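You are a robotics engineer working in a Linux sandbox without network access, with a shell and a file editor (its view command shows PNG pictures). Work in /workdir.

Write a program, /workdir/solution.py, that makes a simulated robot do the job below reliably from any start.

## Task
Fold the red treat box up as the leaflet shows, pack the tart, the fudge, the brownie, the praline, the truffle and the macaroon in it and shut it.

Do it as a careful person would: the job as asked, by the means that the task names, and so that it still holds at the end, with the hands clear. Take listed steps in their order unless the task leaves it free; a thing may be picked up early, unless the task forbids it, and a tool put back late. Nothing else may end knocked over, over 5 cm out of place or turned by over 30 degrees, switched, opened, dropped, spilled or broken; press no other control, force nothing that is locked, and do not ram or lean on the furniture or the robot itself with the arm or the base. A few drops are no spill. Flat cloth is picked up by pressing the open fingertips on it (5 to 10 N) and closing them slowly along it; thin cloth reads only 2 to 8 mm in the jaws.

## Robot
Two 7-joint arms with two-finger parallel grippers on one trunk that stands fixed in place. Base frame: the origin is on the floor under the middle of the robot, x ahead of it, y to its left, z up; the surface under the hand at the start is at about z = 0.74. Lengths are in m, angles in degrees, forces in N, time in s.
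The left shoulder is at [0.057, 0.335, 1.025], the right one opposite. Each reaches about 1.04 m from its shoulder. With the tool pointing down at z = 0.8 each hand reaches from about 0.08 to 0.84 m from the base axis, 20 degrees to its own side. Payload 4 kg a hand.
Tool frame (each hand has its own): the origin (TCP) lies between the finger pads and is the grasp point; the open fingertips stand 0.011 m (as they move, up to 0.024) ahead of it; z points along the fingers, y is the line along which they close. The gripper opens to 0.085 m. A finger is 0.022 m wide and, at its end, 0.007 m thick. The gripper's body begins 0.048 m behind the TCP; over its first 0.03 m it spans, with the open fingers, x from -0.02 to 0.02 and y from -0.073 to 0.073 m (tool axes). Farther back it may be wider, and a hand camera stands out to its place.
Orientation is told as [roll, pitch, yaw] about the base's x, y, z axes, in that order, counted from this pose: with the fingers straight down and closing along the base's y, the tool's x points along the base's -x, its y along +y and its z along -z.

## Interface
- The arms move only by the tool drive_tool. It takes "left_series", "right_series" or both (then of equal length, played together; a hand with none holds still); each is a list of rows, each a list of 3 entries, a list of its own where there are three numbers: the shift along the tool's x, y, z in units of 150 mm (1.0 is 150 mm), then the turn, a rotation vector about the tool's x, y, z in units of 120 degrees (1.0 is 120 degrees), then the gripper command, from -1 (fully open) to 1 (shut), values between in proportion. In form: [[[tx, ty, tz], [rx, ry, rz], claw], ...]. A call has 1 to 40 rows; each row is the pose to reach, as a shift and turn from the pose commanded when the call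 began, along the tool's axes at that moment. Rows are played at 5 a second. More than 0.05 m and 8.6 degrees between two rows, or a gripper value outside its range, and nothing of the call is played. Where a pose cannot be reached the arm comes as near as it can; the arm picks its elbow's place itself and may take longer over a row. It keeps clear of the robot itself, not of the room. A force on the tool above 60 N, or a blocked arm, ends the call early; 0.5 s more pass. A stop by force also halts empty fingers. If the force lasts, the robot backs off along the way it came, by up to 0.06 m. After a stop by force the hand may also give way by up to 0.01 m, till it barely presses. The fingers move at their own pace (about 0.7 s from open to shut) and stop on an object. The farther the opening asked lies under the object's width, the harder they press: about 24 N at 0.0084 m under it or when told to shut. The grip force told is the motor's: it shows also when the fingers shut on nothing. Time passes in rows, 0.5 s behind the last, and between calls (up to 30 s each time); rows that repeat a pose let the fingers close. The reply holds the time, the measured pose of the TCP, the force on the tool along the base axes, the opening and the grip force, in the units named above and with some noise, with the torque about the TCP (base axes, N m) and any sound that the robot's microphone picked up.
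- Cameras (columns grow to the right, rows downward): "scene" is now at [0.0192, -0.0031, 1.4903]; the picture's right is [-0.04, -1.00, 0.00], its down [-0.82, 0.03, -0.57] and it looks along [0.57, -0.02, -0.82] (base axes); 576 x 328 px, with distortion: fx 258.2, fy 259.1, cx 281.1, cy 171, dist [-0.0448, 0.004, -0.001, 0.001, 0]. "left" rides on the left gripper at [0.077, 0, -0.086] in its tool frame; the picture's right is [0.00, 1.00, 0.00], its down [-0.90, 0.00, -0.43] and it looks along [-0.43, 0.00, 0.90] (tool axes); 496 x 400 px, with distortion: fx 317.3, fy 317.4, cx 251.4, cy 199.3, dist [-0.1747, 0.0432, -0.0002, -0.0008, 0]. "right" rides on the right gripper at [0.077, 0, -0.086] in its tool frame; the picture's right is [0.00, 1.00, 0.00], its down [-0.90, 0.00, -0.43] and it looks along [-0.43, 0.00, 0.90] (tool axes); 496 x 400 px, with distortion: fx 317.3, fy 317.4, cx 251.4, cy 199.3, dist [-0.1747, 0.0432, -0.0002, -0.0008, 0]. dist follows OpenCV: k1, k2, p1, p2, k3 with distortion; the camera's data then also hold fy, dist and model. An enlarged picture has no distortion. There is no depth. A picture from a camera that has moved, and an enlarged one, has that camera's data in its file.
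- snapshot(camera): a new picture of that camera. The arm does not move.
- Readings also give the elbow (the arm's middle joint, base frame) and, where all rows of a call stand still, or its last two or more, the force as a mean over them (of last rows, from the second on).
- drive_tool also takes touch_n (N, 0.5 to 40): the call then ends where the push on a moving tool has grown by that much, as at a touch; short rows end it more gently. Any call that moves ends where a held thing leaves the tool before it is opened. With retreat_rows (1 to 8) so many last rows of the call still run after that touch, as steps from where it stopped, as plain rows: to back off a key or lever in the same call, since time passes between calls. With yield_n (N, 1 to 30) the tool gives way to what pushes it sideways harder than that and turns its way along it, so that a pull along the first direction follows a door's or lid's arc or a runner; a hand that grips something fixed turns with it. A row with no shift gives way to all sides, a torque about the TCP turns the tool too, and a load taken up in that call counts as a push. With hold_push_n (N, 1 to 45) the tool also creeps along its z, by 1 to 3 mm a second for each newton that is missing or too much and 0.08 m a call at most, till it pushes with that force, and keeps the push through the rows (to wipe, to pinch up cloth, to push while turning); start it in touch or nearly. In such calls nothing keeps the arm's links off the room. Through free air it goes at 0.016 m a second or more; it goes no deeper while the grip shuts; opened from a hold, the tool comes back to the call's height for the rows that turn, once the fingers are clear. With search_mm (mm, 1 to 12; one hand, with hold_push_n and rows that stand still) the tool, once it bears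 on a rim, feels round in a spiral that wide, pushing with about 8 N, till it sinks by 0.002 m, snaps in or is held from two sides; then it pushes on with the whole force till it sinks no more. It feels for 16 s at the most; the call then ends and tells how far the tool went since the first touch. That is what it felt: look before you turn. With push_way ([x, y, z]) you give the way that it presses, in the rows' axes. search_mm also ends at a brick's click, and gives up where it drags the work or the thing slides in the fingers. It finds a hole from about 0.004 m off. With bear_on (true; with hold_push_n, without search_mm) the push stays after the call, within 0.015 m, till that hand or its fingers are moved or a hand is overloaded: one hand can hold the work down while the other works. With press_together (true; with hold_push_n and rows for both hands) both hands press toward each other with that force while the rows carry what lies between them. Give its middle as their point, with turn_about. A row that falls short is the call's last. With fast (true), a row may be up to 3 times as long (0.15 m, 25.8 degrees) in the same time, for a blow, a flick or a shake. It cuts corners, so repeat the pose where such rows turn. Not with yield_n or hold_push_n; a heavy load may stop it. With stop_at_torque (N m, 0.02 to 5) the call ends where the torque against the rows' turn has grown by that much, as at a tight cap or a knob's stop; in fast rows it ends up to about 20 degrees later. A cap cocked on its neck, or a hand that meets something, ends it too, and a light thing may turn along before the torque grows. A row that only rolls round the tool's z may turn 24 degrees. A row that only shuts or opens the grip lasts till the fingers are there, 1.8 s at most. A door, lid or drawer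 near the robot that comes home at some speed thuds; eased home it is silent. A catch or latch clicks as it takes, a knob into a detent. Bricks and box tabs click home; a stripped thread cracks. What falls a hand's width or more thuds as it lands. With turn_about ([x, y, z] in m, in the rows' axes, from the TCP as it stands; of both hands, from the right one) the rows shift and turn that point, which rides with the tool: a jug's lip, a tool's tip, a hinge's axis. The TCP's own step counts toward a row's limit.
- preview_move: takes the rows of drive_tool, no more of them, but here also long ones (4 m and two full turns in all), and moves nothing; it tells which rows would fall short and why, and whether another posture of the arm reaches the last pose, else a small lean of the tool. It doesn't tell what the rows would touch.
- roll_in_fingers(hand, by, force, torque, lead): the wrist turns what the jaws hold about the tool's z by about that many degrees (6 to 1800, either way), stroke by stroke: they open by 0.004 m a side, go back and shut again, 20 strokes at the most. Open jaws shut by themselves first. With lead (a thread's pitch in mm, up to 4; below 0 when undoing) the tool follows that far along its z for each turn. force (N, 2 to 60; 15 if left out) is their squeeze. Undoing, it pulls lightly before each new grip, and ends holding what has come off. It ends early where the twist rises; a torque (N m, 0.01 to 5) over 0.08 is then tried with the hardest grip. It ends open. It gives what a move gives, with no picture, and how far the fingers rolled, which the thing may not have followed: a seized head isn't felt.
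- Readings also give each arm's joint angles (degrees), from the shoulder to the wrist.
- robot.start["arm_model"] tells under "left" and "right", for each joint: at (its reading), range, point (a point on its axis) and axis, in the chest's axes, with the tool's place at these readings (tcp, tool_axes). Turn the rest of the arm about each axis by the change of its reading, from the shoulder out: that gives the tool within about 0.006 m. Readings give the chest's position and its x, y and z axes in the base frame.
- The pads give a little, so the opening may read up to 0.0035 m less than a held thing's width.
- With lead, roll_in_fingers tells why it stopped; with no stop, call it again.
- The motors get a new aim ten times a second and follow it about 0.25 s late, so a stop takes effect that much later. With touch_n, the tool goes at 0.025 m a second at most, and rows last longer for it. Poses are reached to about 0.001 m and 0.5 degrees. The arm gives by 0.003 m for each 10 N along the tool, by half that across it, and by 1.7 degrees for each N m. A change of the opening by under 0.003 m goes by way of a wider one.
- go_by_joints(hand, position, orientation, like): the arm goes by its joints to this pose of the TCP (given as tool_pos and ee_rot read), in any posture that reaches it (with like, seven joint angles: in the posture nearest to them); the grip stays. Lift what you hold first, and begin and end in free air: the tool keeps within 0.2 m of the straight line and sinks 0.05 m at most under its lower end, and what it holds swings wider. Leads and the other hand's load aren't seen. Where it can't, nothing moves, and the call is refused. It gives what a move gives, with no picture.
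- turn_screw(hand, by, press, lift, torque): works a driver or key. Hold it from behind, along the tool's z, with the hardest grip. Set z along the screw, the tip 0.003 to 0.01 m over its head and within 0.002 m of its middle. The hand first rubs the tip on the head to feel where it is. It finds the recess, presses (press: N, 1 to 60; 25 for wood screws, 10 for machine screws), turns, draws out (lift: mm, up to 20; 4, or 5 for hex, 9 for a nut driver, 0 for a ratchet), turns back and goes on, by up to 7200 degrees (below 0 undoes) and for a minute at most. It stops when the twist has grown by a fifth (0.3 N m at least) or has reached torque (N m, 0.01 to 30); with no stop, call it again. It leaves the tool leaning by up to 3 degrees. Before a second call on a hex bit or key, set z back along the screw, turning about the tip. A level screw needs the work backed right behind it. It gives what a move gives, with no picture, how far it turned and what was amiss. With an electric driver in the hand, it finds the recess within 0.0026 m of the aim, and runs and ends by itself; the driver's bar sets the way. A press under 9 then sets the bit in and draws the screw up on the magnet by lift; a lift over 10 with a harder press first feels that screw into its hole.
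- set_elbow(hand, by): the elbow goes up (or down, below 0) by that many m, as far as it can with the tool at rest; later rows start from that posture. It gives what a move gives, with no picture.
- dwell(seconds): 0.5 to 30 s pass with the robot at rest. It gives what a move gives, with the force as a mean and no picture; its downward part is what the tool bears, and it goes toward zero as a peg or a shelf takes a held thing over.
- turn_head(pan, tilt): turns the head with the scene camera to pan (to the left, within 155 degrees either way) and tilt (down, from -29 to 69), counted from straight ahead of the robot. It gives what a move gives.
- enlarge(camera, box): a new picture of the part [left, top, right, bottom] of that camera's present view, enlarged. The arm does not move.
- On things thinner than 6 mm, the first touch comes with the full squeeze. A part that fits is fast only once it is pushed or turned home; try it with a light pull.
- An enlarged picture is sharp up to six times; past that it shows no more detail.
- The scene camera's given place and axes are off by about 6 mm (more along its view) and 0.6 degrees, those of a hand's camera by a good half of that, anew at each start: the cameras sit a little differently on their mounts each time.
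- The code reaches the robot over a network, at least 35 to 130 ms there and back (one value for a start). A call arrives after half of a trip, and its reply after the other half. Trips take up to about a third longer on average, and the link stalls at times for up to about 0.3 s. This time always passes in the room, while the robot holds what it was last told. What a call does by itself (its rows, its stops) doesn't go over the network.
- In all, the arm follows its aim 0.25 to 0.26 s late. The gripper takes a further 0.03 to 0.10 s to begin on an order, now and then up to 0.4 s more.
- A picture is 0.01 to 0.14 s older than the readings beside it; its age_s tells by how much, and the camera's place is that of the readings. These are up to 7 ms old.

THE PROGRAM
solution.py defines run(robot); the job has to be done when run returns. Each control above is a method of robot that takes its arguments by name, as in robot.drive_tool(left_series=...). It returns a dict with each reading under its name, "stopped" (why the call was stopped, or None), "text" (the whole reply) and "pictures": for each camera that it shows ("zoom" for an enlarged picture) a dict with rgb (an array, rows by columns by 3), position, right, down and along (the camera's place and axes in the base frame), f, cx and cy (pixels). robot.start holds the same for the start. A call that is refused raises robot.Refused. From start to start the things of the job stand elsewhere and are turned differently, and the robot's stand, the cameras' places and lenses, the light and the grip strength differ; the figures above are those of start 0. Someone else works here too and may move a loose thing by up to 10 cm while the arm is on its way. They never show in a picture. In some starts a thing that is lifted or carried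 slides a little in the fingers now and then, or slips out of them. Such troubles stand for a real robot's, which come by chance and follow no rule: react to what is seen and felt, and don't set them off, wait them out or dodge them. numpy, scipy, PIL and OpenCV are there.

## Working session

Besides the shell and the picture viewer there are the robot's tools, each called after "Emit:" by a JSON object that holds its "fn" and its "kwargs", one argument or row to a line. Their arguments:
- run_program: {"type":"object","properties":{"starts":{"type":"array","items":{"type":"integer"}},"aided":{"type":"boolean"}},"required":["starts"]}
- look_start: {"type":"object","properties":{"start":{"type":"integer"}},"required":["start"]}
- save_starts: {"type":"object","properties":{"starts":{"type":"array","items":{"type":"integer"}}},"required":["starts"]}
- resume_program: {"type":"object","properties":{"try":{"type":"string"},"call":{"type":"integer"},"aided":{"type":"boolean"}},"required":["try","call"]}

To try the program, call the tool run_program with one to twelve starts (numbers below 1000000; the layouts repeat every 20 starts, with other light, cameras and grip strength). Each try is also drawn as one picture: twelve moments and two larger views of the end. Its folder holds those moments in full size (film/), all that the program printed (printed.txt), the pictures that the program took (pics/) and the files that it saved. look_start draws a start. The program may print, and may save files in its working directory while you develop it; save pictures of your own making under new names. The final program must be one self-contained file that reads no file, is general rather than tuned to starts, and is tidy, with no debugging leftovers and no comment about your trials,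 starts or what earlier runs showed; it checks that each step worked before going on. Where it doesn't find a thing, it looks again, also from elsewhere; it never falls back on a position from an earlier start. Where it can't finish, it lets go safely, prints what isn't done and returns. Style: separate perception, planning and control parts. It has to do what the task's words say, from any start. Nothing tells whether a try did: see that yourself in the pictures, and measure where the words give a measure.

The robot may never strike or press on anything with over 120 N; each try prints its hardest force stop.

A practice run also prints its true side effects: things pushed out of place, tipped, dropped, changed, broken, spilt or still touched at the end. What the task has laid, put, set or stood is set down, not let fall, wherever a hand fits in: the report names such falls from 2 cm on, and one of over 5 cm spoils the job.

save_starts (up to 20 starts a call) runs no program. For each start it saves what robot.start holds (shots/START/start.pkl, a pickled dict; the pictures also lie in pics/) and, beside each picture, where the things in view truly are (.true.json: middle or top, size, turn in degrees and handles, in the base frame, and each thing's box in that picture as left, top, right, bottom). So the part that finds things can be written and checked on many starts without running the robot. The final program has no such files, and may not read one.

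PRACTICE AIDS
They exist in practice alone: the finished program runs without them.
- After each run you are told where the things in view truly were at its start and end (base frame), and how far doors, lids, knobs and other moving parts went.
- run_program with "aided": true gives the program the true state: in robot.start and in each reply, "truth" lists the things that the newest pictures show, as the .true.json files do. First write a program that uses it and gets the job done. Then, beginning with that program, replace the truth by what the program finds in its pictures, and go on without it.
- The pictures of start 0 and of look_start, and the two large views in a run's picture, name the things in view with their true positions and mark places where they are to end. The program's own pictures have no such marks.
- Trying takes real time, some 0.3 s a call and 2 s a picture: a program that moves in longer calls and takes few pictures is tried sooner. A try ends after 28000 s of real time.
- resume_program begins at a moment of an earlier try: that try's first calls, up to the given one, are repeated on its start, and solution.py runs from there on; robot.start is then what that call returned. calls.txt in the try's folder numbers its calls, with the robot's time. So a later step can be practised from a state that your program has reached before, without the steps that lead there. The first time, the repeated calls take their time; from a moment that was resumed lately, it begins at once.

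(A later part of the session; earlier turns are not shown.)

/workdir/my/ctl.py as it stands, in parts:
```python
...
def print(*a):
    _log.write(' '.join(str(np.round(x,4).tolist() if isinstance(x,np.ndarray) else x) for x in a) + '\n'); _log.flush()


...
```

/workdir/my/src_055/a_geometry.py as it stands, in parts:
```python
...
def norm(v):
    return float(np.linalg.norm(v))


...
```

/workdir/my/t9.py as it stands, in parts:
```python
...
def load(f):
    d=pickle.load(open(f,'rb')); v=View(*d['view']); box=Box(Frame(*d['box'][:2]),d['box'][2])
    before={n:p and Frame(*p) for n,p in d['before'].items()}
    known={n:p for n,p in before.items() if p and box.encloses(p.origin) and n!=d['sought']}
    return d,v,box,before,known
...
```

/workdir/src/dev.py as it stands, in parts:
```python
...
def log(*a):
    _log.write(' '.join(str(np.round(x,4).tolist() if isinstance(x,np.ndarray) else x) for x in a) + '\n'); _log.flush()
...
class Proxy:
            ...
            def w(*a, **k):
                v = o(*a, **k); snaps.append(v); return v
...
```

```bash
cd /workdir; cat > my/fk.py <<'E'
import pickle, numpy as np, cv2, re, sys, glob, functools
@functools.lru_cache(None)
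def model(start):
    return pickle.load(open(f'/workdir/shots/{start%20}/start.pkl','rb'))
def fk(S, hand, q):
    m = S['arm_model'][hand]
    R, t = np.eye(3), np.zeros(3); pts = []
    for p, ax, at, a in zip(m['point'], m['axis'], m['at'], q):
        p, ax = np.array(p), np.array(ax)
        pts.append(R @ p + t)
        r = cv2.Rodrigues(ax * np.radians(a - at))[0]
        t = t + R @ (p - r @ p); R = R @ r
    pts.append(R @ np.array(m['tcp']) + t)
    return np.array(pts) + S['chest position']
if __name__ == '__main__':
    S = model(0)
    for q in ([-29,50,-74,104,41,52,-56], [-50,26,-83,100,27,78,-38], [-54,25,-85,101,26,77,-36]):
        print(fk(S, 'left', q)[[3,5,7]].round(3).tolist())
    for k in range(20):
        S = model(k); print(k, S['left_elbow'], S['right_elbow'], S['chest position'], S['left_tool_pos'])
    for f in sorted(glob.glob('/workdir/runs/05[58]*/log.txt')):
        out = []
        for l in open(f):
            m = re.match(r'STEP (\w+) .* J (\S+) (\S+)', l)
            if m:
                L, R = (fk(model(0), h, [float(v) for v in g.split(',')])[3] for h, g in zip(('left', 'right'), m.groups()[1:]))
                out.append('%3.0f/%3.0f' % (L[1]*100, R[1]*100))
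        print(f[14:25], ' '.join(out))
E
python3 my/fk.py
```

```text
[[0.334, 0.493, 1.3], [0.469, 0.231, 1.191], [0.471, 0.128, 0.899]]
[[0.167, 0.474, 1.406], [0.405, 0.279, 1.343], [0.407, 0.282, 1.033]]
[[0.152, 0.476, 1.409], [0.397, 0.289, 1.346], [0.403, 0.288, 1.036]]
0 [0.2793, 0.4707, 1.3561] [0.2997, -0.3118, 1.3733] [0.0001, -0.0, 1.0248] [0.5313, 0.2836, 1.0413]
1 [0.1998, 0.3225, 1.4231] [0.2453, -0.4958, 1.3673] [-0.0, 0.0001, 1.0248] [0.44, 0.1334, 1.0522]
2 [0.2363, 0.2943, 1.4061] [0.3014, -0.2999, 1.3703] [0.0001, 0.0001, 1.0248] [0.5378, 0.3737, 1.0563]
3 [0.2207, 0.4773, 1.3837] [0.207, -0.2824, 1.4175] [0.0001, 0.0001, 1.0249] [0.4644, 0.2828, 1.022]
4 [0.2442, 0.3916, 1.398] [0.2783, -0.38, 1.3795] [-0.0001, -0.0001, 1.0248] [0.4999, 0.2135, 1.0455]
5 [0.3073, 0.4672, 1.3392] [0.2965, -0.3165, 1.3704] [-0.0001, -0.0001, 1.0246] [0.526, 0.2466, 1.0045]
6 [0.2169, 0.4376, 1.4017] [0.2561, -0.3791, 1.393] [-0.0, -0.0, 1.0247] [0.4702, 0.2723, 1.0122]
7 [0.2164, 0.5656, 1.3341] [0.2341, -0.2704, 1.4038] [0.0, 0.0, 1.0247] [0.4257, 0.3383, 1.0727]
8 [0.222, 0.2324, 1.4004] [0.2599, -0.3868, 1.3912] [-0.0, 0.0, 1.0248] [0.5033, 0.3353, 0.9915]
9 [0.2672, 0.2567, 1.3815] [0.162, -0.2579, 1.4283] [0.0001, 0.0001, 1.0248] [0.5137, 0.4494, 1.0424]
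10 [0.1982, 0.346, 1.4243] [0.268, -0.3773, 1.3871] [-0.0, 0.0001, 1.0248] [0.4873, 0.2406, 1.0513]
11 [0.2062, 0.3649, 1.4178] [0.3039, -0.3215, 1.3661] [0.0001, -0.0002, 1.0247] [0.4792, 0.2566, 1.0017]
12 [0.1622, 0.3879, 1.4271] [0.1609, -0.2505, 1.426] [-0.0001, 0.0, 1.025] [0.4532, 0.3002, 1.0363]
13 [0.2872, 0.279, 1.3705] [0.1568, -0.2604, 1.4288] [-0.0001, 0.0, 1.0248] [0.5444, 0.4467, 0.9803]
14 [0.2573, 0.4526, 1.3776] [0.2716, -0.3333, 1.391] [0.0, -0.0, 1.0247] [0.4877, 0.2402, 1.0442]
15 [0.2823, 0.3321, 1.3832] [0.2401, -0.4277, 1.3911] [-0.0002, -0.0, 1.0248] [0.5257, 0.1382, 1.0325]
16 [0.2598, 0.3706, 1.3927] [0.2928, -0.361, 1.3735] [-0.0001, -0.0, 1.0248] [0.5095, 0.189, 1.0173]
17 [0.1906, 0.3742, 1.4205] [0.2762, -0.3448, 1.3836] [0.0, 0.0001, 1.0247] [0.4782, 0.2577, 1.0526]
18 [0.2107, 0.2176, 1.4037] [0.2069, -0.2944, 1.4149] [0.0001, 0.0, 1.0249] [0.4929, 0.3511, 1.0556]
19 [0.2161, 0.4446, 1.3985] [0.2388, -0.2666, 1.4018] [-0.0001, 0.0, 1.0249] [0.4727, 0.2686, 1.0477]
055_start20  52/-34  14/-34  22/-47  19/-30  17/-49  10/-46  11/-43  26/-57  16/-57  40/-41
055_start22  41/-33  16/-36  24/-45  18/-32  18/-53   7/-55   6/-50  21/-64  13/-64  40/-45
055_start27  25/-23  22/-30  22/-50  17/-36  19/-51   8/-54   4/-51  19/-65
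055_start28  26/-33  15/-36  25/-44  20/-28  18/-48   9/-45  12/-41  27/-55  18/-55  40/-41
055_start29  25/-24  21/-30  22/-46  19/-32  17/-52   7/-54   7/-49  22/-63  13/-63  39/-45
055_start31  52/-29  15/-37  15/-37  16/-30  17/-52   7/-49   8/-46  23/-60  14/-60  39/-42
055_start32  22/-27  19/-30  22/-47  20/-30  18/-48  12/-45  15/-42  30/-56  21/-56  43/-43
055_start33  28/-25  21/-32  24/-45  19/-31  18/-52   7/-54   7/-49  23/-63  13/-63  40/-45
055_start34  36/-34  14/-38  25/-43  17/-31  17/-51   7/-50   6/-46  22/-60  13/-60  39/-41
055_start37  45/-32  14/-37  28/-43  21/-29  20/-49   8/-48  10/-44  25/-59
055_start38  48/-34  16/-34  24/-45  21/-28  19/-46  10/-44  15/-39  29/-54  20/-54  42/-41
055_start39  43/-32  15/-37  23/-45  17/-33  17/-52   8/-51   6/-48  21/-62  12/-62  40/-42
058_start21  32/-42  10/-41  15/-51  12/-35  10/-51   6/-47   4/-44  16/-59   6/-59  33/-38
058_start23  46/-32  12/-38  23/-45  19/-30  17/-48   9/-46  10/-42  24/-57  37/-39  35/-39
058_start24  45/-32  12/-38  25/-44  21/-27  19/-46   8/-43  18/-39  33/-53
058_start25  37/-34  12/-39  26/-45  20/-31  19/-51   9/-48  11/-44  26/-59  19/-59  48/-39
058_start26  37/-38  15/-37  24/-44  19/-31  18/-51   8/-50   9/-46  23/-60  17/-42  36/-41
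058_start30  50/-29  18/-34  23/-45  19/-30  18/-51   9/-51   9/-48  25/-62
```

```bash
cd /workdir; python3 - <<'E'
from PIL import Image, ImageDraw
import pickle
W=Image.new('RGB',(4*432,5*246))
for k in range(20):
    S=pickle.load(open(f'shots/{k}/start.pkl','rb'))
    im=Image.fromarray(S['pictures']['scene']['rgb']).resize((432,246)); ImageDraw.Draw(im).text((200,3),str(k),fill='yellow')
    W.paste(im,((k%4)*432,(k//4)*246))
W.save('my/m1.png')
E
```

```text
(no output)
```

View /workdir/my/m1.png

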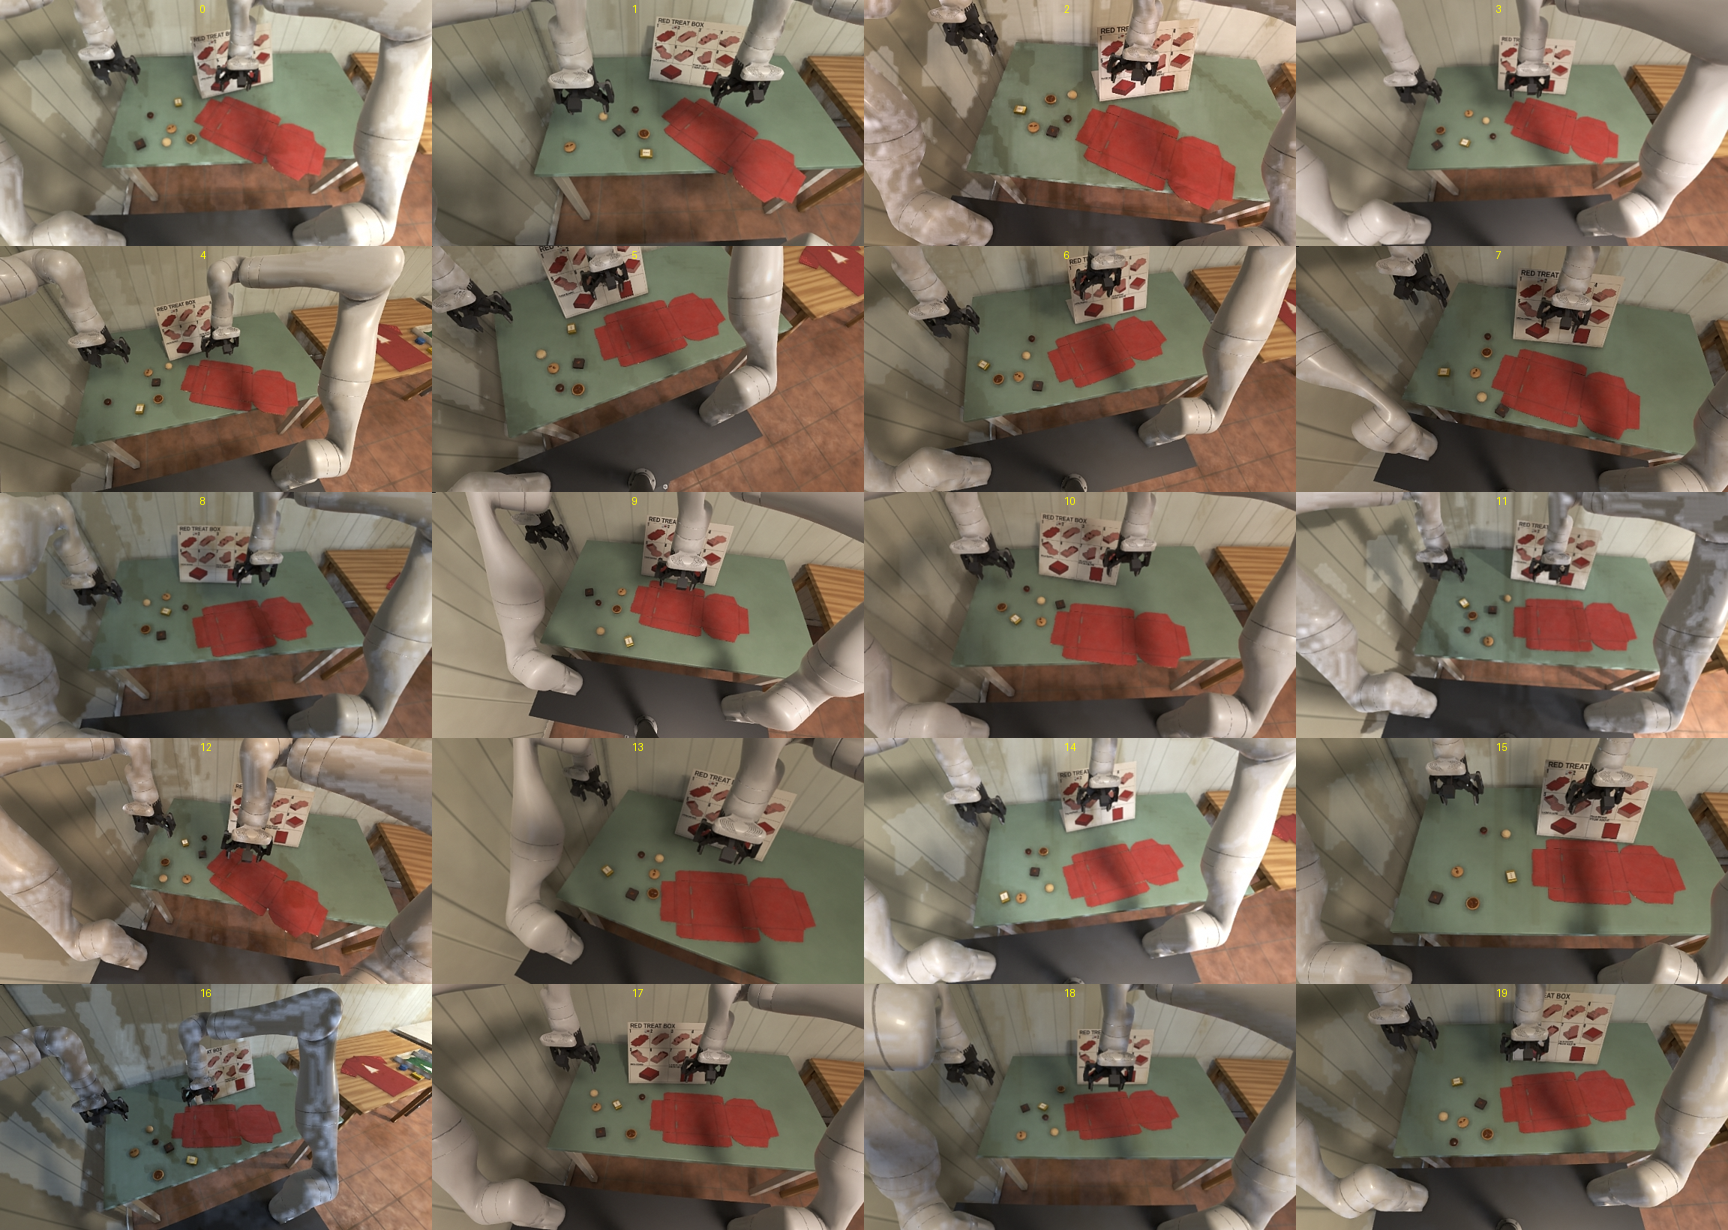

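```bash
cd /workdir; cat > my/t19.py <<'E'
import pickle, glob, sys, numpy as np
SH = np.array([.057,.335,1.025])
for d in sorted(glob.glob(f'/workdir/runs/{sys.argv[1]}_start*')):
    rows = []
    for f in sorted(glob.glob(d+'/sv*.pkl')+glob.glob(d+'/tr*.pkl'), key=lambda f: int(f.split('/')[-1][2:-4])):
        p = pickle.load(open(f,'rb')); v = p['views'][-1] if 'views' in p else p['view']
        b = np.array(v[2]); w, e = b[18,:3], b[24,:3]
        ax = (w-SH)/np.linalg.norm(w-SH); out = np.cross([0,0,1], ax); out /= np.linalg.norm(out); up = np.cross(ax, out)
        rows.append((int(f.split('/')[-1][2:-4]), e[1], np.degrees(np.arctan2((e-SH)@out, (e-SH)@up)), w[1]))
    r = np.array(rows); k = r[:-1,1].argmax()
    print(d[-11:], 'max y %.2f at %d (swivel %.0f, wrist y %.2f)' % (r[k,1], r[k,0], r[k,2], r[k,3]), 'swivels', ' '.join('%.0f' % s for s in r[::max(1,len(r)//22),2]))
E
python3 my/t19.py 055; python3 my/t19.py 058
```

```text
055_start20 max y 0.41 at 47 (swivel 27, wrist y 0.27) swivels 16 18 19 17 12 16 14 -27 32 30 35 31 33 33 29 29 32 34 32 18 30 26 31 27 29 22 27 30 31 31 31 16
055_start22 max y 0.37 at 28 (swivel 9, wrist y 0.29) swivels 13 14 16 16 10 13 13 -31 22 20 23 22 25 24 24 24 21 6 23 20 23 17 23 19 23 23 22 20 20 20 20 16
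055_start27 max y 0.52 at 34 (swivel 34, wrist y 0.36) swivels 8 13 13 9 25 25 28 11 27 27 9 25 21 5 12 26 24 9 17 34 32 15 21 37 36
055_start28 max y 0.41 at 29 (swivel 26, wrist y 0.26) swivels 15 17 20 18 13 16 14 -30 28 28 31 29 32 32 26 30 18 31 24 31 33 29 31 32 32 27 26 25 25 25 14
055_start29 max y 0.44 at 39 (swivel 16, wrist y 0.39) swivels 9 15 16 14 5 8 7 -35 22 19 23 21 26 25 17 19 23 11 24 16 22 20 21 16 21 10 19 18 18 18 18 13
055_start31 max y 0.37 at 29 (swivel 9, wrist y 0.29) swivels 12 14 13 14 14 10 14 -7 23 20 23 22 26 25 9 20 24 12 22 21 21 15 20 14 20 20 17 18 18 18 18
055_start32 max y 0.49 at 29 (swivel 33, wrist y 0.36) swivels 12 16 17 16 7 10 10 -32 35 32 36 34 37 37 33 35 31 34 32 34 27 35 37 36 26 35 34 34 34 34 23
055_start33 max y 0.38 at 33 (swivel 7, wrist y 0.35) swivels 12 14 15 14 9 13 13 -31 22 19 22 19 24 23 18 23 7 24 14 13 21 17 22 18 23 18 19 18 17 17 17 15
055_start34 max y 0.37 at 28 (swivel 9, wrist y 0.29) swivels 14 14 15 14 16 23 18 21 24 9 22 23 10 12 19 19 18 18 13 16 17 17 13
055_start37 max y 0.44 at 92 (swivel 37, wrist y 0.30) swivels 24 22 24 24 26 27 29 22 19 16 24 26 7 15 31 26 11 18 36 32 16 21 39 37
055_start38 max y 0.42 at 41 (swivel 27, wrist y 0.26) swivels 16 18 19 18 12 17 15 -30 32 31 34 32 35 34 40 26 24 34 29 33 27 35 31 34 28 33 34 35 35 35 21
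055_start39 max y 0.44 at 33 (swivel 43, wrist y 0.22) swivels 14 13 16 14 12 16 14 -29 23 21 25 22 27 25 19 26 43 28 26 27 16 26 14 30 15 16 22 22 21 21 21 16
058_start21 max y 0.37 at 30 (swivel 9, wrist y 0.29) swivels 19 19 20 15 12 -11 25 27 25 31 26 8 21 -11 -5 -3 -11 -6 -6 -6 -6 -6 -5
058_start23 max y 0.45 at 29 (swivel 27, wrist y 0.32) swivels 19 20 17 31 34 29 37 22 8 23 11 1 6 14 12 12 16 13 7 17 15 15 5
058_start24 max y 0.55 at 58 (swivel 57, wrist y 0.29) swivels 19 19 20 20 15 21 17 -18 -18 53 49 48 50 50 50 54 53 48 60 39 59 56 55 58 54 54 53 53 58 57 56 63
058_start25 max y 0.44 at 32 (swivel 23, wrist y 0.29) swivels 25 22 24 26 25 32 28 30 32 14 40 31 41 48 48 48 47 46 43 38 34 62 45 45 46 46 50 49
058_start26 max y 0.38 at 66 (swivel 11, wrist y 0.29) swivels 15 16 16 12 15 25 24 24 26 10 24 33 6 17 15 15 -0 20 18 16 3 16 7 6 11 19 17 17 7
058_start30 max y 0.47 at 37 (swivel 35, wrist y 0.32) swivels 12 31 23 33 36 23 37 39 41 25 24 41 44 27 37 42 42 42 43 26 39 42 41
```

```bash
cd /workdir; for r in 047_start7 047_start19 050_start7 050_start19 055_start27 055_start39 055_start22 055_start29 055_start33 055_start20 058_start21; do [ -d runs/$r ] && echo $r && grep -E "^STEP fold_(front|wings)" runs/$r/log.txt | cut -c1-120; done; grep -B8 -A3 "leant" runs/047_start7/log.txt | head -14 | cut -c1-100;  grep -A3 "press_tabs" runs/055_start27/log.txt | cut -c1-140; sed -n '/def roll_inner/,/def slide_tray/p' my/src_047/f_job.py
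```

```text
047_start7
STEP fold_front #99 t151 at 394,-156,740 0.9 J 50,29,-12,110,1,30,-62 -33,49,-47,127,44,19,-43
STEP fold_wings #136 t206 at 393,-156,740 0.9 J 80,38,10,113,66,36,-131 -85,33,-69,128,43,48,-11
047_start19
STEP fold_front #106 t168 at 431,-180,740 0.2 J 41,34,-22,103,10,35,-66 -34,49,-44,121,30,23,-27
STEP fold_wings #142 t226 at 431,-148,740 0.1 J 73,38,8,112,70,34,-128 -71,28,-54,124,33,43,-4
055_start27
STEP fold_front #110 t168 at 395,-173,740 0.3 J 48,28,-9,112,10,31,-64 -34,48,-46,127,39,19,-37
STEP fold_wings #146 t230 at 395,-172,740 0.3 J 78,38,8,110,64,37,-127 -85,31,-64,127,39,46,-5
055_start39
STEP fold_front #107 t163 at 433,-191,740 0.4 J 43,36,-21,100,10,36,-67 -36,50,-45,120,31,24,-25
STEP fold_wings #141 t217 at 435,-147,740 0.0 J 77,38,15,112,66,30,-126 -70,28,-53,124,33,43,-5
055_start22
STEP fold_front #120 t173 at 438,-169,740 -0.4 J 40,34,-21,104,8,34,-63 -35,53,-50,119,43,26,-41
STEP fold_wings #155 t227 at 440,-138,740 -0.9 J 80,38,21,114,64,25,-123 -75,33,-65,125,41,48,-17
055_start29
STEP fold_front #105 t164 at 450,-168,740 0.3 J 45,33,-11,102,-2,35,-53 -34,53,-49,116,39,28,-36
STEP fold_wings #140 t226 at 450,-127,740 0.1 J 81,38,25,115,64,23,-123 -70,32,-62,122,38,49,-15
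055_start33
STEP fold_front #99 t152 at 453,-157,740 3.5 J 40,34,-20,104,9,34,-66 -32,54,-49,114,38,30,-33
STEP fold_wings #132 t205 at 451,-120,740 3.1 J 79,38,21,114,62,27,-123 -66,33,-60,120,38,48,-13
055_start20
STEP fold_front #112 t163 at 524,-198,740 0.3 J 37,42,-20,87,8,44,-57 -28,52,-37,102,15,34,-9
STEP fold_wings #150 t221 at 526,-101,740 -0.1 J 64,38,16,112,76,22,-124 -41,28,-32,113,21,44,-4
058_start21
STEP fold_front #120 t178 at 572,-308,740 -0.8 J 44,55,-18,58,8,59,-56 -31,54,-25,88,0,46,14
STEP fold_wings #151 t225 at 577,-197,740 -1.3 J 62,48,12,89,52,29,-97 -37,33,-15,99,11,50,16
  roll_inner_wall #119 t181 L(1,88,37)F(0,-3,1)w24.7g6 R(-3,-57,2)F(1,-5,33) | fbe=86 ffe=90 fw=88 i
  roll_inner_wall #120 t183 L(1,83,17)F(-1,1,4)w34.6g3 R(-3,-57,2)F(0,-5,32) | fbe=86 ffe=90 fw=89 i
  roll_inner_wall #121 t184 L(1,85,13)F(1,-3,2)w28.7g1 R(-3,-57,2)F(-1,-5,34) | fbe=86 ffe=90 fw=89 
  roll_inner_wall #122 t185 L(1,87,13)F(0,1,4)w25.1g5 R(-3,-57,2)F(-1,-6,32) | fbe=86 ffe=90 fw=89 i
  roll_inner_wall #123 t187 L(1,89,13)F(0,2,5)w20.3g31 R(-3,-57,2)F(-1,-5,33) | fbe=86 ffe=90 fw=89 
  roll_inner_wall #124 t188 L(1,95,13)F(2,2,3)w9.1g28 R(-3,-57,2)F(0,-5,33) | fbe=86 ffe=90 fw=90 iw
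  roll_inner_wall #125 t192 L(-0,95,19)F(2,3,-6)w9.1g28 R(-4,-56,3)F(-2,-4,34) | bw=1 fbe=86 ffe=90 
  roll_inner_wall #126 t193 L(-0,95,14)F(-6,10,29)w9.1g29 R(-4,-56,3)F(-1,-3,32) | fbe=86 ffe=90 fw=
  roll_inner_wall #127 t195 L(-0,95,13)F(-12,12,38)w9.6g28 R(-4,-56,3)F(0,-3,32) | fbe=86 ffe=90 fw=
  press #128 t196 L(-0,95,14)F(3,6,-5)w9.4g28 R(-4,-56,3)F(-2,-3,33) | fbe=86 ffe=90 fw=90 iw=100 nb
  press #129 t198 L(-0,96,13)F(2,1,0)w9.4g28 R(-4,-56,2)F(-1,-3,34) | fbe=86 ffe=90 fw=90 iw=100 nbe
  press #130 t199 L(-1,94,14)F(-1,-0,-0)w9.4g28 R(1,-55,10)F(-0,0,-0) | fbe=86 ffe=90 fw=90 iw=100 n
  let_go #131 t200 L(-1,95,14)F(0,0,-1)w9.4g29 R(-1,-56,90)F(-0,1,-0) | fbe=86 ffe=90 fw=90 iw=100 n
  press_tabs_home #135 t209 L(2,94,18)F(3,4,-8)w9.2g10 R(-2,-53,3)F(0,-3,33) | bw=2 fbe=84 ffe=90 fw=90 iw=102 nbe=83 nfe=90 wt=78 box(-1,0,
  press_tabs_home #136 t211 L(1,94,10)F(4,-3,29)w9.2g10 R(-2,-53,2)F(0,-3,32) | fbe=84 ffe=90 fw=90 iw=95 nbe=83 nfe=90 wt=85 box(-1,0,-0) h
  press #137 t213 L(1,94,10)F(-4,5,-4)w9.2g10 R(-2,-53,2)F(1,-4,33) | fbe=84 ffe=90 fw=90 iw=95 nbe=83 nfe=90 wt=85 box(-1,0,-0) stops so fa
  press #138 t214 L(1,94,10)F(2,1,-1)w9.2g10 R(-1,-53,2)F(-1,-4,33) | fbe=84 ffe=90 fw=90 iw=95 nbe=83 nfe=90 wt=85 box(-1,0,-0) stops so fa
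  slide_tray #139 t220 L(1,94,10)F(1,-0,-1)w9.2g9 R(-2,-53,2)F(-0,-3,33) | fbe=84 ffe=90 fw=90 iw=95 nbe=83 nfe=90 wt=85 box(-1,1,-0) stops 
    def roll_inner_wall(self):
        """Turn the inner wall over the ears with the jaws as a fork, pinch it home and press its tabs in."""
        hands, frame = self.hands, self.frame
        along = lean_in_reach("left", frame, [0, 0.085, 0.01], ease=(1.0, 0.01))[0]

        def jaws(inner, outer, height, lean=0):
            return astride_front(frame, inner, outer, height, (along, lean))

        for way in ([(0.105, 0.112, 0.090, 12), (0.087, 0.108, 0.092, 20), (0.073, 0.105, 0.083, 20), (0.065, 0.104, 0.072, 22)],
                    [(0.0685, 0.102, 0.0625, 22)] * 2,
                    [(0.073, 0.101, 0.056, 22)] * 2,
                    [(0.076, 0.1005, 0.050, 22)] * 2,
                    [(0.078, 0.0995, 0.044, 20)] * 2,
                    [(0.077, 0.0995, 0.036, 14)] * 2,
                    [(0.0715, 0.0985, 0.028, 8), (0.0665, 0.0985, 0.020, 3), (0.0645, 0.0985, 0.016)],
                    [(0.0685, 0.098, 0.011), (0.0725, 0.098, 0.011)],
                    [(0.0785, 0.0975, 0.011)] + [(0.0895, 0.0895, 0.012)] * 4):
            if self.move("left", *[jaws(*stage) for stage in way], slack=0.025):
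                self.move("left", *[jaws(*way[-1])] * 2, slack=0.025)
        for _ in range(4):
            if hands.width("left") > 0.012:
                self.move("left", *[hands.aim["left"].moved(frame.way([0, 0.004, 0.002]))] * 3, slack=0.025)
        palm_on_wall = frame.pose([0, 0.0915, 0.024], lean=(-40, 0))
        self.move("left", frame.pose([0, 0.0915, 0.016], lean=(min(along, -15), 0)), palm_on_wall, palm_on_wall, slack=0.03)
        for force in (30, 40, 46):
            if hands.clicks < 2:
                self.move("left", *[hands.aim["left"]] * 6, push=-UP * force)
        hands.press({"left": np.zeros(3)})
        return hands.clicks >= 2

    def fold_front(self):
        self.catch_front()
        self.raise_front()
        if not self.roll_inner_wall():
            raise Failure("the inner wall's tabs do not click home")
        self.box = self.box.folded({"front wall": 90.0, "wall top": 82.0, "inner wall": 98.0,
                                    "near front ear": 90.0, "far front ear": 90.0})
        self.let_go("right")
        self.survey()
        shift = slide_forward(self.table, self.frame)
        self.move("left", self.hands.aim["left"].moved(shift), step=0.02)
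        self.box = Box(Frame(self.frame.origin + shift, self.frame.yaw), self.box.angles)
        opened = self.hands.aim["left"].opened(0.03)
        self.move("left", opened, opened, opened.moved(UP * 0.005), slack=0.03)
        self.hands.move(left=[self.raised(opened)], right=[self.frame.pose([-0.1, -0.34, 0.1])])
        self.hands.call("set_elbow", hand="left", by=0.2)

    def fold_wings(self):
        self.hold("left", (0, -0.2), (-10, 22), Flap("near wing", -0.24).creasing(self.frame, 145))
        for side in SIDES.values():
            self.fold_up(side + " wing", -0.24, -0.29, 154, 86)
        self.move("right", self.frame.pose([0.1, -0.35, 0.1]))
        self.fold_up("flap", 0, 0, 143, 77)

    def raise_back(self):
        """Lift the lid by its flap until a finger fits under it, then push it up till the back wall stands."""
        self.let_go("left")
        self.hold("left", (0, 0.02), (0, 15))
        self.bear("left", force=20.0)
        for _ in range(3):
            frame = self.frame
            self.move("right", *self.way_to("right", holding_flap(frame, 0, 0.04, -0.04)), holding_flap(frame, 0, 0.04))
            self.move("right", *[holding_flap(frame, 0, 0)] * 3)
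            self.move("right", *[holding_flap(frame, rise, 0) for rise in np.linspace(10, 60, 6)])
            self.hands.call("dwell", seconds=3)
            self.move("right", *[holding_flap(frame, rise, 0) for rise in (50, 40, 30)])
            self.move("right", *[holding_flap(frame, 30, 0.04)] * 3, holding_flap(frame, 30, 0.04, -0.02))
            self.move("right", frame.pose([0, -0.33, 0.18], 135), frame.pose([0, -0.39, 0.12], 90, (0, -LID_LEAN)))
            self.survey({"back wall": (0, 40), "lid": (-20, 20), "flap": (60, 100)}, "right")
            if self.lid_rise() > 9:
                break
        else:
            raise Failure("the lid does not come off the table")
        self.move("right", self.frame.pose([0, -0.365, 0.02], 90, (0, -LID_LEAN)))
        up = [under_lid_end(self.frame, rise) for rise in (9, 16, 22, 30, 40, 50, 58)]
        up += [on_lid(self.frame, swing, 0.158) for swing in (65, 75, 85, 95)]
        self.move("right", *up)
        self.hands.call("dwell", seconds=3)
        self.move("right", *up[-2:1:-1], self.frame.pose([0, -0.39, 0.06], 90, (0, -LID_LEAN)))
        self.survey({"back wall": (10, 80), "lid": (-25, 30)}, "right")
        if self.box.angles["back wall"] < 20:
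            raise Failure("the back wall does not stay raised")
        self.let_go("left")

    def lid_rise(self):
        """How steeply the lid's end is seen from the foot of the back wall."""
        end = self.frame.local(self.box.point("lid", [0, FLAP_FOLD, CARD / 2]))
        return np.degrees(np.arctan2(end[2] - CARD / 2, -HALF_DEPTH - end[1]))

    # ---------------------------------------------------------------- packing

    def note_treats(self, view, middle, reach, sought):
        """Bring the places of the treats up to date from a view; tell whether it shows the sought one."""
        known = {name: place for name, place in self.packed().items() if name != sought}
        expected = {name: place for name, place in self.treats.items() if name not in known}
        seen = name_blobs(find_blobs(view, self.box, self.table, middle, reach, known), expected, self.box)
        self.treats.update(seen)
        return sought in seen

    def look_from(self, point, height):
        """The left hand's view from above a point; the fingers stand open, out of the way."""
        spot = Frame([*point[:2], self.frame.origin[2]], 0)
        pose = spot.pose([0, 0, height], lean=lean_in_reach("left", spot, [0, 0, height]), opening=MAX_OPENING)
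        self.move("left", self.raised(self.hands.aim["left"]), pose)
        return self.eyes.snap("left")

    def search_for(self, name):
        """Look over the whole table for a treat, from ever other places."""
        area = np.array([[x, y, self.frame.origin[2]] for x in (0.2, 0.82) for y in (-0.18, 0.46)])
        for spot in (REST["left"], (0.33, 0.08), self.frame.origin, (0.6, 0.05), (0.6, 0.3)):
            from_hand = self.look_from(spot, 0.25)
            self.eyes.snap("scene")
            for view in (self.eyes.zoom(area), from_hand, self.eyes.wide):
                if self.note_treats(view, vec(0.52, 0.08), 0.42, name):
                    return True
        return False

    def plan_transfer(self, name):
        others = {other: place for other, place in self.treats.items() if place and other != name}
        return Transfer(TREATS[name], self.treats[name], self.frame, self.table, others)

    def approach(self, name, transfer):
        """Hover over a treat and look at it from close by; tell whether it is there."""
        last = self.treats[name]
        hover = gripping(transfer.grasp, transfer.pitch, MAX_OPENING).at_height(self.frame.origin[2] + OVER_WALLS)
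        self.move("left", *self.way_to("left", hover))
        self.survey()
        if not (self.note_treats(self.eyes.snap("left"), last.origin, 0.17, name)
                or self.note_treats(self.look_from(last.origin + vec(0.03, 0, 0), 0.18), last.origin, 0.2, name)):
            self.treats[name] = None
            return False
        return norm(self.treats[name].origin - last.origin) < 0.03

    def pick(self, treat, transfer):
        """Close the jaws gently on a treat; tell whether they hold it."""
        hands = self.hands
        around = gripping(transfer.grasp, transfer.pitch, treat.width + TAKING_PLAY)
        self.move("left", self.raised(around), around.moved(UP * 0.07))
        hands.touch("left", around.tip - hands.aim["left"].tip)
        if norm(hands.aim["left"].tip - around.tip) < 0.004:
            self.move("left", *[around.opened(treat.grip)] * 4)
            if hands.holds("left") and hands.width("left") < treat.width + 0.005:
                return True
            self.move("left", around, around)
        self.move("left", self.raised(hands.aim["left"]))
        return False

    def put(self, name, transfer):
        """Carry the held treat into the box and set it down there."""
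        hands, treat, start = self.hands, TREATS[name], transfer.grasp
        self.treats[name] = None
        for _ in range(3):
            if self.move("left", *transfer.carrying(self.frame, start, treat.grip)):
                break
            down = gripping(transfer.slot, transfer.pitch, treat.grip)
            hands.touch("left", down.tip - UP * 0.004 - hands.aim["left"].tip)
            if hands.aim["left"].tip[2] < down.tip[2] + 0.012 or not hands.holds("left"):
                break
            self.move("left", self.raised(hands.aim["left"]))
            self.survey(None, "left")
            start, (_, transfer.slot) = transfer.slot, choose_slot(treat, transfer.pitch, self.frame, self.packed())
        else:
            raise Failure("there is no room for the %s" % name)
        self.move("left", *[hands.aim["left"].opened(treat.width + LEAVING_PLAY)] * 3)
        if self.box.encloses(hands.aim["left"].tip):
            self.treats[name] = transfer.slot

    def check_in_box(self, view, name):
        if not self.note_treats(view, self.frame.origin, 0.17, name):
            self.treats[name] = None

    def pack_treat(self, name):
        treat = TREATS[name]
        for _ in range(8):
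            if not self.treats[name] and not self.search_for(name):
                raise Failure("the %s is not to be seen" % name)
            transfer = self.plan_transfer(name)
            in_its_slot = norm(transfer.slot.origin - transfer.grasp.origin) < 0.012
            if lies_clear(treat, self.treats[name], self.frame) and (in_its_slot or transfer.gap < 0):
                return
            if self.approach(name, transfer):
                transfer = self.plan_transfer(name)
                if self.pick(treat, transfer):
                    self.put(name, transfer)
                    self.check_in_box(self.look_from(self.frame.origin, 0.135), name)
        raise Failure("the %s does not get into the box" % name)

    def pack(self):
        for name in TREATS:
            self.pack_treat(name)
        view = self.look_from(self.frame.origin, 0.135)
        for name in TREATS:
            self.check_in_box(view, name)
        for name in TREATS:
            if name not in self.packed():
                self.pack_treat(name)
        self.move("left", self.hands.aim["left"].opened(0.0))

    # ---------------------------------------------------------------- shutting

    def shut_lid(self):
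        """The right hand swings the lid over; the left one keeps the box from sliding and tucks the flap in."""
        self.survey({"back wall": (10, 80), "lid": (-25, 30)})
        frame = self.frame

        def left(y, z, lean):
            return frame.pose([0, y, z], lean=(0, lean))

        self.move("left", *self.way_to("left", left(0.125, 0.075, 30)), left(0.114, 0.04, 30), left(0.1055, 0.04, 30))
        self.move("right", *[under_lid_end(frame, rise) for rise in (22, 30, 38, 48, 58)],
                  *[on_lid(frame, swing, 0.158) for swing in (65, 75, 85)],
                  *[on_lid(frame, *stage) for stage in ((95, 0.14), (105, 0.11), (115, 0.085))])
        self.move("right", *[on_lid(frame, *stage) for stage in ((124, 0.075), (133, 0.07), (142, 0.06), (150, 0.055), (158, 0.05))
                             for _ in range(2)])
        self.move("left", left(0.128, 0.045, 25), left(0.1235, 0.066, 25), *[left(y, 0.066, 25) for y in (0.1035, 0.0935, 0.0855, 0.0855)])
        self.move("right", *[on_lid(frame, swing, 0.05) for swing in (164, 164, 168, 168, 172, 172)], slack=0.025)
        self.move("left", left(0.0985, 0.068, 25), left(0.16, 0.08, 25))
        self.move("right", on_lid(frame, 176, 0.05), on_lid(frame, 176, 0.05), slack=0.025)
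        self.hands.press({"right": np.zeros(3)})
        self.move("right", self.hands.aim["right"].moved(UP * 0.03), on_lid(frame, 168, 0.15), on_lid(frame, 176, 0.15), slack=0.025)
        self.move("right", *[self.hands.aim["right"]] * 8, push=-UP * 8)
        self.hands.call("dwell", seconds=4)
        self.let_go("right")
        self.hands.move(**{hand: self.way_to(hand, self.rest_pose(hand)) for hand in REST})
        self.box = self.box.folded(dict.fromkeys(PANELS, 90.0))
        self.survey()
        log('NOTE red beyond', red_beyond(self.eyes.zoom_on(self.box), self.box) * 1e6)
```

```bash
cd /workdir; cat > my/t20.py <<'E'
import pickle, glob, sys, re, numpy as np
for d in sum((sorted(glob.glob(f'/workdir/runs/{r}')) for r in sys.argv[1:]), []):
    L = open(d+'/log.txt').read(); m = re.findall(r'^SV(\d+)', L.split('STEP fold_wings')[0], re.M)[-1]
    p = pickle.load(open(f'{d}/sv{int(m):02d}.pkl','rb')); b = np.array(p['views'][0][2]); n = len(b)//2
    w, e, rw, re_ = b[18,:3], b[24,:3], b[n+18,:3], b[n+24,:3]
    seg = np.linspace(w, e, 30); neck = np.linspace([0,0,1.0],[0,0,1.49],30)
    dist = lambda a, c: np.linalg.norm(a[:,None]-c[None],axis=-1).min()
    print(d[-11:], 'box', p['box'][0][:2].round(2), 'wrist', w.round(2), 'elbow', e.round(2), 'neck %.3f' % dist(seg, neck), 'right fore %.3f' % dist(seg, np.linspace(rw,re_,30)), 'right upper %.3f' % dist(seg, np.linspace([.057,-.335,1.025],re_,30)))
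E
python3 my/t20.py 047_start7 047_start19 047_start12 '055_start*'
```

```text
/047_start7 box [ 0.4  -0.16] wrist [ 0.18 -0.06  1.01] elbow [0.04 0.   1.29] neck 0.045 right fore 0.366 right upper 0.297
047_start19 box [ 0.43 -0.18] wrist [ 0.22 -0.09  1.01] elbow [ 0.04 -0.02  1.26] neck 0.047 right fore 0.365 right upper 0.293
047_start12 box [ 0.52 -0.17] wrist [ 0.31 -0.07  1.01] elbow [ 0.1  -0.03  1.25] neck 0.109 right fore 0.368 right upper 0.329
055_start20 box [ 0.52 -0.2 ] wrist [ 0.31 -0.1   1.01] elbow [ 0.12 -0.02  1.25] neck 0.127 right fore 0.365 right upper 0.321
055_start22 box [ 0.44 -0.17] wrist [ 0.23 -0.07  1.02] elbow [ 0.04 -0.02  1.26] neck 0.045 right fore 0.364 right upper 0.307
055_start27 box [ 0.4  -0.17] wrist [ 0.18 -0.08  1.01] elbow [0.06 0.   1.29] neck 0.056 right fore 0.366 right upper 0.286
055_start28 box [ 0.52 -0.17] wrist [ 0.31 -0.08  1.01] elbow [ 0.11 -0.02  1.25] neck 0.115 right fore 0.368 right upper 0.326
055_start29 box [ 0.45 -0.17] wrist [ 0.24 -0.07  1.01] elbow [ 0.04 -0.02  1.25] neck 0.043 right fore 0.366 right upper 0.306
055_start31 box [ 0.47 -0.21] wrist [ 0.25 -0.12  1.01] elbow [ 0.07 -0.03  1.24] neck 0.079 right fore 0.368 right upper 0.285
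055_start32 box [ 0.52 -0.17] wrist [ 0.31 -0.07  1.01] elbow [ 0.11 -0.03  1.24] neck 0.110 right fore 0.365 right upper 0.328
055_start33 box [ 0.45 -0.16] wrist [ 0.24 -0.08  1.02] elbow [ 0.05 -0.02  1.26] neck 0.056 right fore 0.361 right upper 0.306
055_start34 box [ 0.44 -0.18] wrist [ 0.22 -0.1   1.01] elbow [ 0.05 -0.02  1.26] neck 0.058 right fore 0.367 right upper 0.283
055_start37 box [ 0.49 -0.18] wrist [ 0.28 -0.09  1.01] elbow [0.13 0.   1.28] neck 0.131 right fore 0.361 right upper 0.326
055_start38 box [ 0.54 -0.17] wrist [ 0.33 -0.08  1.01] elbow [ 0.13 -0.02  1.25] neck 0.131 right fore 0.362 right upper 0.329
055_start39 box [ 0.43 -0.19] wrist [ 0.22 -0.1   1.02] elbow [ 0.05 -0.02  1.26] neck 0.049 right fore 0.360 right upper 0.285
```

```bash
cd /workdir; for d in runs/050_* runs/055_* runs/058_*; do echo -n "$(basename $d): "; grep -E "^  (press_tabs_home|press ) ?" $d/log.txt | awk '/press_tabs_home/{n++; match($0,/wt=[0-9]+/); printf "%s ", substr($0,RSTART+3,RLENGTH-3); if(/click/) printf "* "} END{print ""}'; done; for d in runs/055_start2*; do grep "slide_tray" $d/log.txt | tail -2 | cut -c1-50 | tr '\n' ' '; echo; done
```

```text
050_start1: 80 * 
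050_start10: 83 * 
050_start11: 
050_start14: 80 * 
050_start15: 80 * 
050_start16: 57 63 80 * 
050_start18: 81 * 
050_start3: 82 * 
050_start4: 79 81 * 
050_start5: 58 61 63 67 72 80 * 
050_start6: 81 * 
050_start8: 78 81 * 
055_start20: 57 64 81 * 
055_start22: 81 * 
055_start27: 78 85 * 
055_start28: 54 63 81 * 
055_start29: 79 81 * 
055_start31: 57 69 81 * 
055_start32: 78 84 * 
055_start33: 80 * 
055_start34: 59 63 80 * 
055_start37: 81 * 
055_start38: 79 81 * 
055_start39: 81 * 
058_start21: 80 * 
058_start23: 79 86 * 
058_start24: 55 62 69 70 70 70 70 58 64 83 * 
058_start25: 55 60 81 * 
058_start26: 80 * 
058_start30: 81 * 
  slide_tray #149 t218 L(0,96,92)F(-0,0,0)w30.7g0    slide_tray #150 t221 L(0,95,92)F(-1,1,-0)w30.7g0 
  slide_tray #154 t225 L(2,92,91)F(-0,-0,-1)w29.5g   slide_tray #155 t227 L(1,92,91)F(-1,0,1)w29.5g0  
  slide_tray #145 t228 L(4,93,91)F(0,0,0)w29.6g0 R   slide_tray #146 t230 L(4,93,91)F(-0,-0,0)w29.6g0 
  slide_tray #136 t211 L(0,90,89)F(0,0,0)w30.1g0 R   slide_tray #137 t213 L(0,90,89)F(0,-0,-0)w30.1g0 
  slide_tray #139 t224 L(1,94,93)F(-0,-1,0)w30.2g0   slide_tray #140 t226 L(1,94,93)F(-0,1,0)w30.2g0  
```

```bash
cd /workdir; cat my/lib.py | head -40; cat my/t12.py; cat my/t13.py; cat my/t9.py
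```

```text
import numpy as np, json, time, pickle
from scipy.spatial.transform import Rotation as Rot, Slerp
R0=np.diag([-1.,1.,-1.])
def rpy2R(r): return Rot.from_euler('xyz',r,degrees=True).as_matrix()@R0
def R2rpy(R): return Rot.from_matrix(R@R0).as_euler('xyz',degrees=True)
def rot(axis,deg): 
    a=np.array(axis,float); return Rot.from_rotvec(a/np.linalg.norm(a)*np.radians(deg)).as_matrix()
def claw(w): return float(np.clip(1-2*w/0.085,-1,1))
class Bot:
    def __init__(s,robot):
        s.r=robot; s.last=robot.start; s.cmd={}; s.g={}
        for h in ('left','right'):
            s.sync(h); s.g[h]=claw(s.last[h+'_gripper_width']) if s.last[h+'_gripper_width']>0.004 else 1.0
    def meas(s,h): return np.array(s.last[h+'_tool_pos']),rpy2R(s.last[h+'_ee_rot'])
    def sync(s,h): s.cmd[h]=s.meas(h)
    def F(s,h): return np.array(s.last[h+'_force'])
    def joints(s,h,p,R,like=None):
        kw={} if like is None else dict(like=like)
        s.last=s.r.go_by_joints(hand=h,position=[float(v) for v in p],orientation=[float(v) for v in R2rpy(R)],**kw); s.sync(h); return s.last
    def dense(s,h,way,step=0.03,ang=8.0):
        p,R=s.cmd[h]; g=s.g[h]; out=[]
        for w in way:
            q=p if w[0] is None else np.array(w[0],float); Q=R if w[1] is None else w[1]; gg=g if len(w)<3 or w[2] is None else w[2]
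            rv=Rot.from_matrix(R.T@Q).as_rotvec()
            n=max(1,int(np.ceil(max(np.linalg.norm(q-p)/step,np.degrees(np.linalg.norm(rv))/ang)-1e-9)))
            for i in range(1,n+1):
                t=i/n; out.append((p+(q-p)*t,R@Rot.from_rotvec(rv*t).as_matrix(),g+(gg-g)*t))
            p,R,g=q,Q,gg
        return out
    def rows(s,h,poses):
        p,R=s.cmd[h]
        return [[[float(v) for v in R.T@(q-p)/0.15],[float(v) for v in np.degrees(Rot.from_matrix(R.T@Q).as_rotvec())/120],float(g)] for q,Q,g in poses]
    def go(s,left=None,right=None,step=0.03,ang=8.0,**kw):
        P={h:s.dense(h,w,step,ang) for h,w in (('left',left),('right',right)) if w}
        n=max(len(v) for v in P.values())
        for h in P: P[h]+= [P[h][-1]]*(n-len(P[h]))
        for i in range(0,n,40):
            a={h+'_series':s.rows(h,P[h][i:i+40]) for h in P}
            s.last=s.r.drive_tool(**a,**kw)
            for h in P:
__name__='x'
exec(open('my/tp.py').read())
def loadsv(f):
    d=pickle.load(open(f,'rb')); views=[View(*v) for v in d['views']]
    mk=lambda b: b and Box(Frame(*b[:2]),b[2])
    return d,views,mk(d['box']),mk(d['new'])
if len(sys.argv)>2 and sys.argv[0].endswith('t12.py'):
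    ims=[]
    for k in sys.argv[2:]:
        d,views,box,new=loadsv(f'runs/{sys.argv[1]}/sv{int(k):02d}.pkl')
        ims+=[draw(v,new or box) for v in views]
    montage(ims,2)
import sys; A=sys.argv[1:]; sys.argv=['x']
exec(open('my/t12.py').read())
import glob,multiprocessing as mp
def one(f):
    d,views,box,new=loadsv(f); search=d['search']
    if not search or not new or len(views)>2: return
    t=time.process_time()
    steady=[n for n in PANELS if n not in with_offspring(search)]
    fitted,sure=Eyes._steady(views,box,steady,(.008,.004,.002))
    for name,(lo,hi) in search.items(): fitted=search_fold(views,fitted,with_offspring([name],search),lo,hi)
    folds=[n for n in PANELS if fitted.angles[n] or n in search]
    b=fit_box(views,fitted,list(PANELS),folds,reaches=(.003,.003,.002)); t=time.process_time()-t
    T=d['truth']; fam=with_offspring(search)
    a0,a1=(agreement(views,x,fam).mean() for x in (new,b))
    bad=[f"{n} {new.angles[n]:.0f}->{b.angles[n]:.0f}/{T[n]['now'] if n in T else np.nan:.0f}" for n in search if abs(new.angles[n]-b.angles[n])>3 or (n in T and abs(T[n]['now']-b.angles[n])>4)]
    if bad or a1<.6: return f"{f[9:]} ag {a0:.2f}->{a1:.2f} t{t:.1f} {bad}"
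if 1:
    fs=sorted(glob.glob(f'runs/{A[0]}_start*/sv*.pkl'))
    import __main__; one.__module__='__main__'; __main__.one=one
    with mp.Pool(8) as p:
        r=[x for x in p.map(one,fs) if x]
    print(len(fs),len(r)); print('\n'.join(r))
__name__='x'
exec(open('my/tp.py').read())
np.set_printoptions(suppress=True,linewidth=200)
class TB(Table):
    def __init__(s,top):
        s.top=top; s.plan=Plan.__new__(Plan); s.plan.low=vec(.1,-.95); s.plan.pixel=.005
import os; V=os.environ.get("V")
def load(f):
    d=pickle.load(open(f,'rb')); v=View(*d['view']); box=Box(Frame(*d['box'][:2]),d['box'][2])
    before={n:p and Frame(*p) for n,p in d['before'].items()}
    known={n:p for n,p in before.items() if p and box.encloses(p.origin) and n!=d['sought']}
    return d,v,box,before,known
def show(f):
    d,v,box,before,known=load(f)
    blobs=find_blobs(v,box,TB(d['top']),d['middle'],d['reach'],known)
    im=v.picture['rgb'].copy()
    for b in blobs:
        o=b.outline[:,0]/1000; o=np.c_[o,np.full(len(o),b.plan.height)]
        cv2.polylines(im,[np.round(v.project(o)).astype(np.int32)],True,(0,255,255),1)
        if V: print(f[-8:],np.round(b.middle[:2],3),b.tint.round(2),' '.join(f'{n[:4]} {b.as_treat(t,box)[0]:.1f}' for n,t in TREATS.items()))
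    got=name_blobs(blobs,{n:p for n,p in before.items() if n not in known},box)
    print(f[-8:],d['sought'],' '.join(f"{n[:4]}{np.round((p.origin-d['truth'][n]['centre'])[:2]*1000)}"+('' if TREATS[n].is_round else f"{wrap(p.yaw-d['truth'][n]['yaw'],90):.0f}") for n,p in got.items()))
    for n,t in TREATS.items():
        if n in d['truth']:
            T=d['truth'][n]; c=Frame(vec(*T['centre'])-UP*t.height/2,T['yaw']).point(t.shape)
            cv2.polylines(im,[cv2.convexHull(np.round(v.project(c)).astype(np.int32))],True,(255,0,255),1)
    for *m,r in v.arms:
        q=(np.array(m)-v.eye)@v.axes
        if q[2]>.02: cv2.circle(im,tuple(int(x) for x in v.project(np.array(m))),int(r/q[2]*v.focal[0]),(0,0,255),1)
    return im
if len(sys.argv)>2 and sys.argv[0].endswith('t9.py'):
    montage([show(f'runs/{sys.argv[1]}/tr{int(k):02d}.pkl') for k in sys.argv[2:]],2)
```

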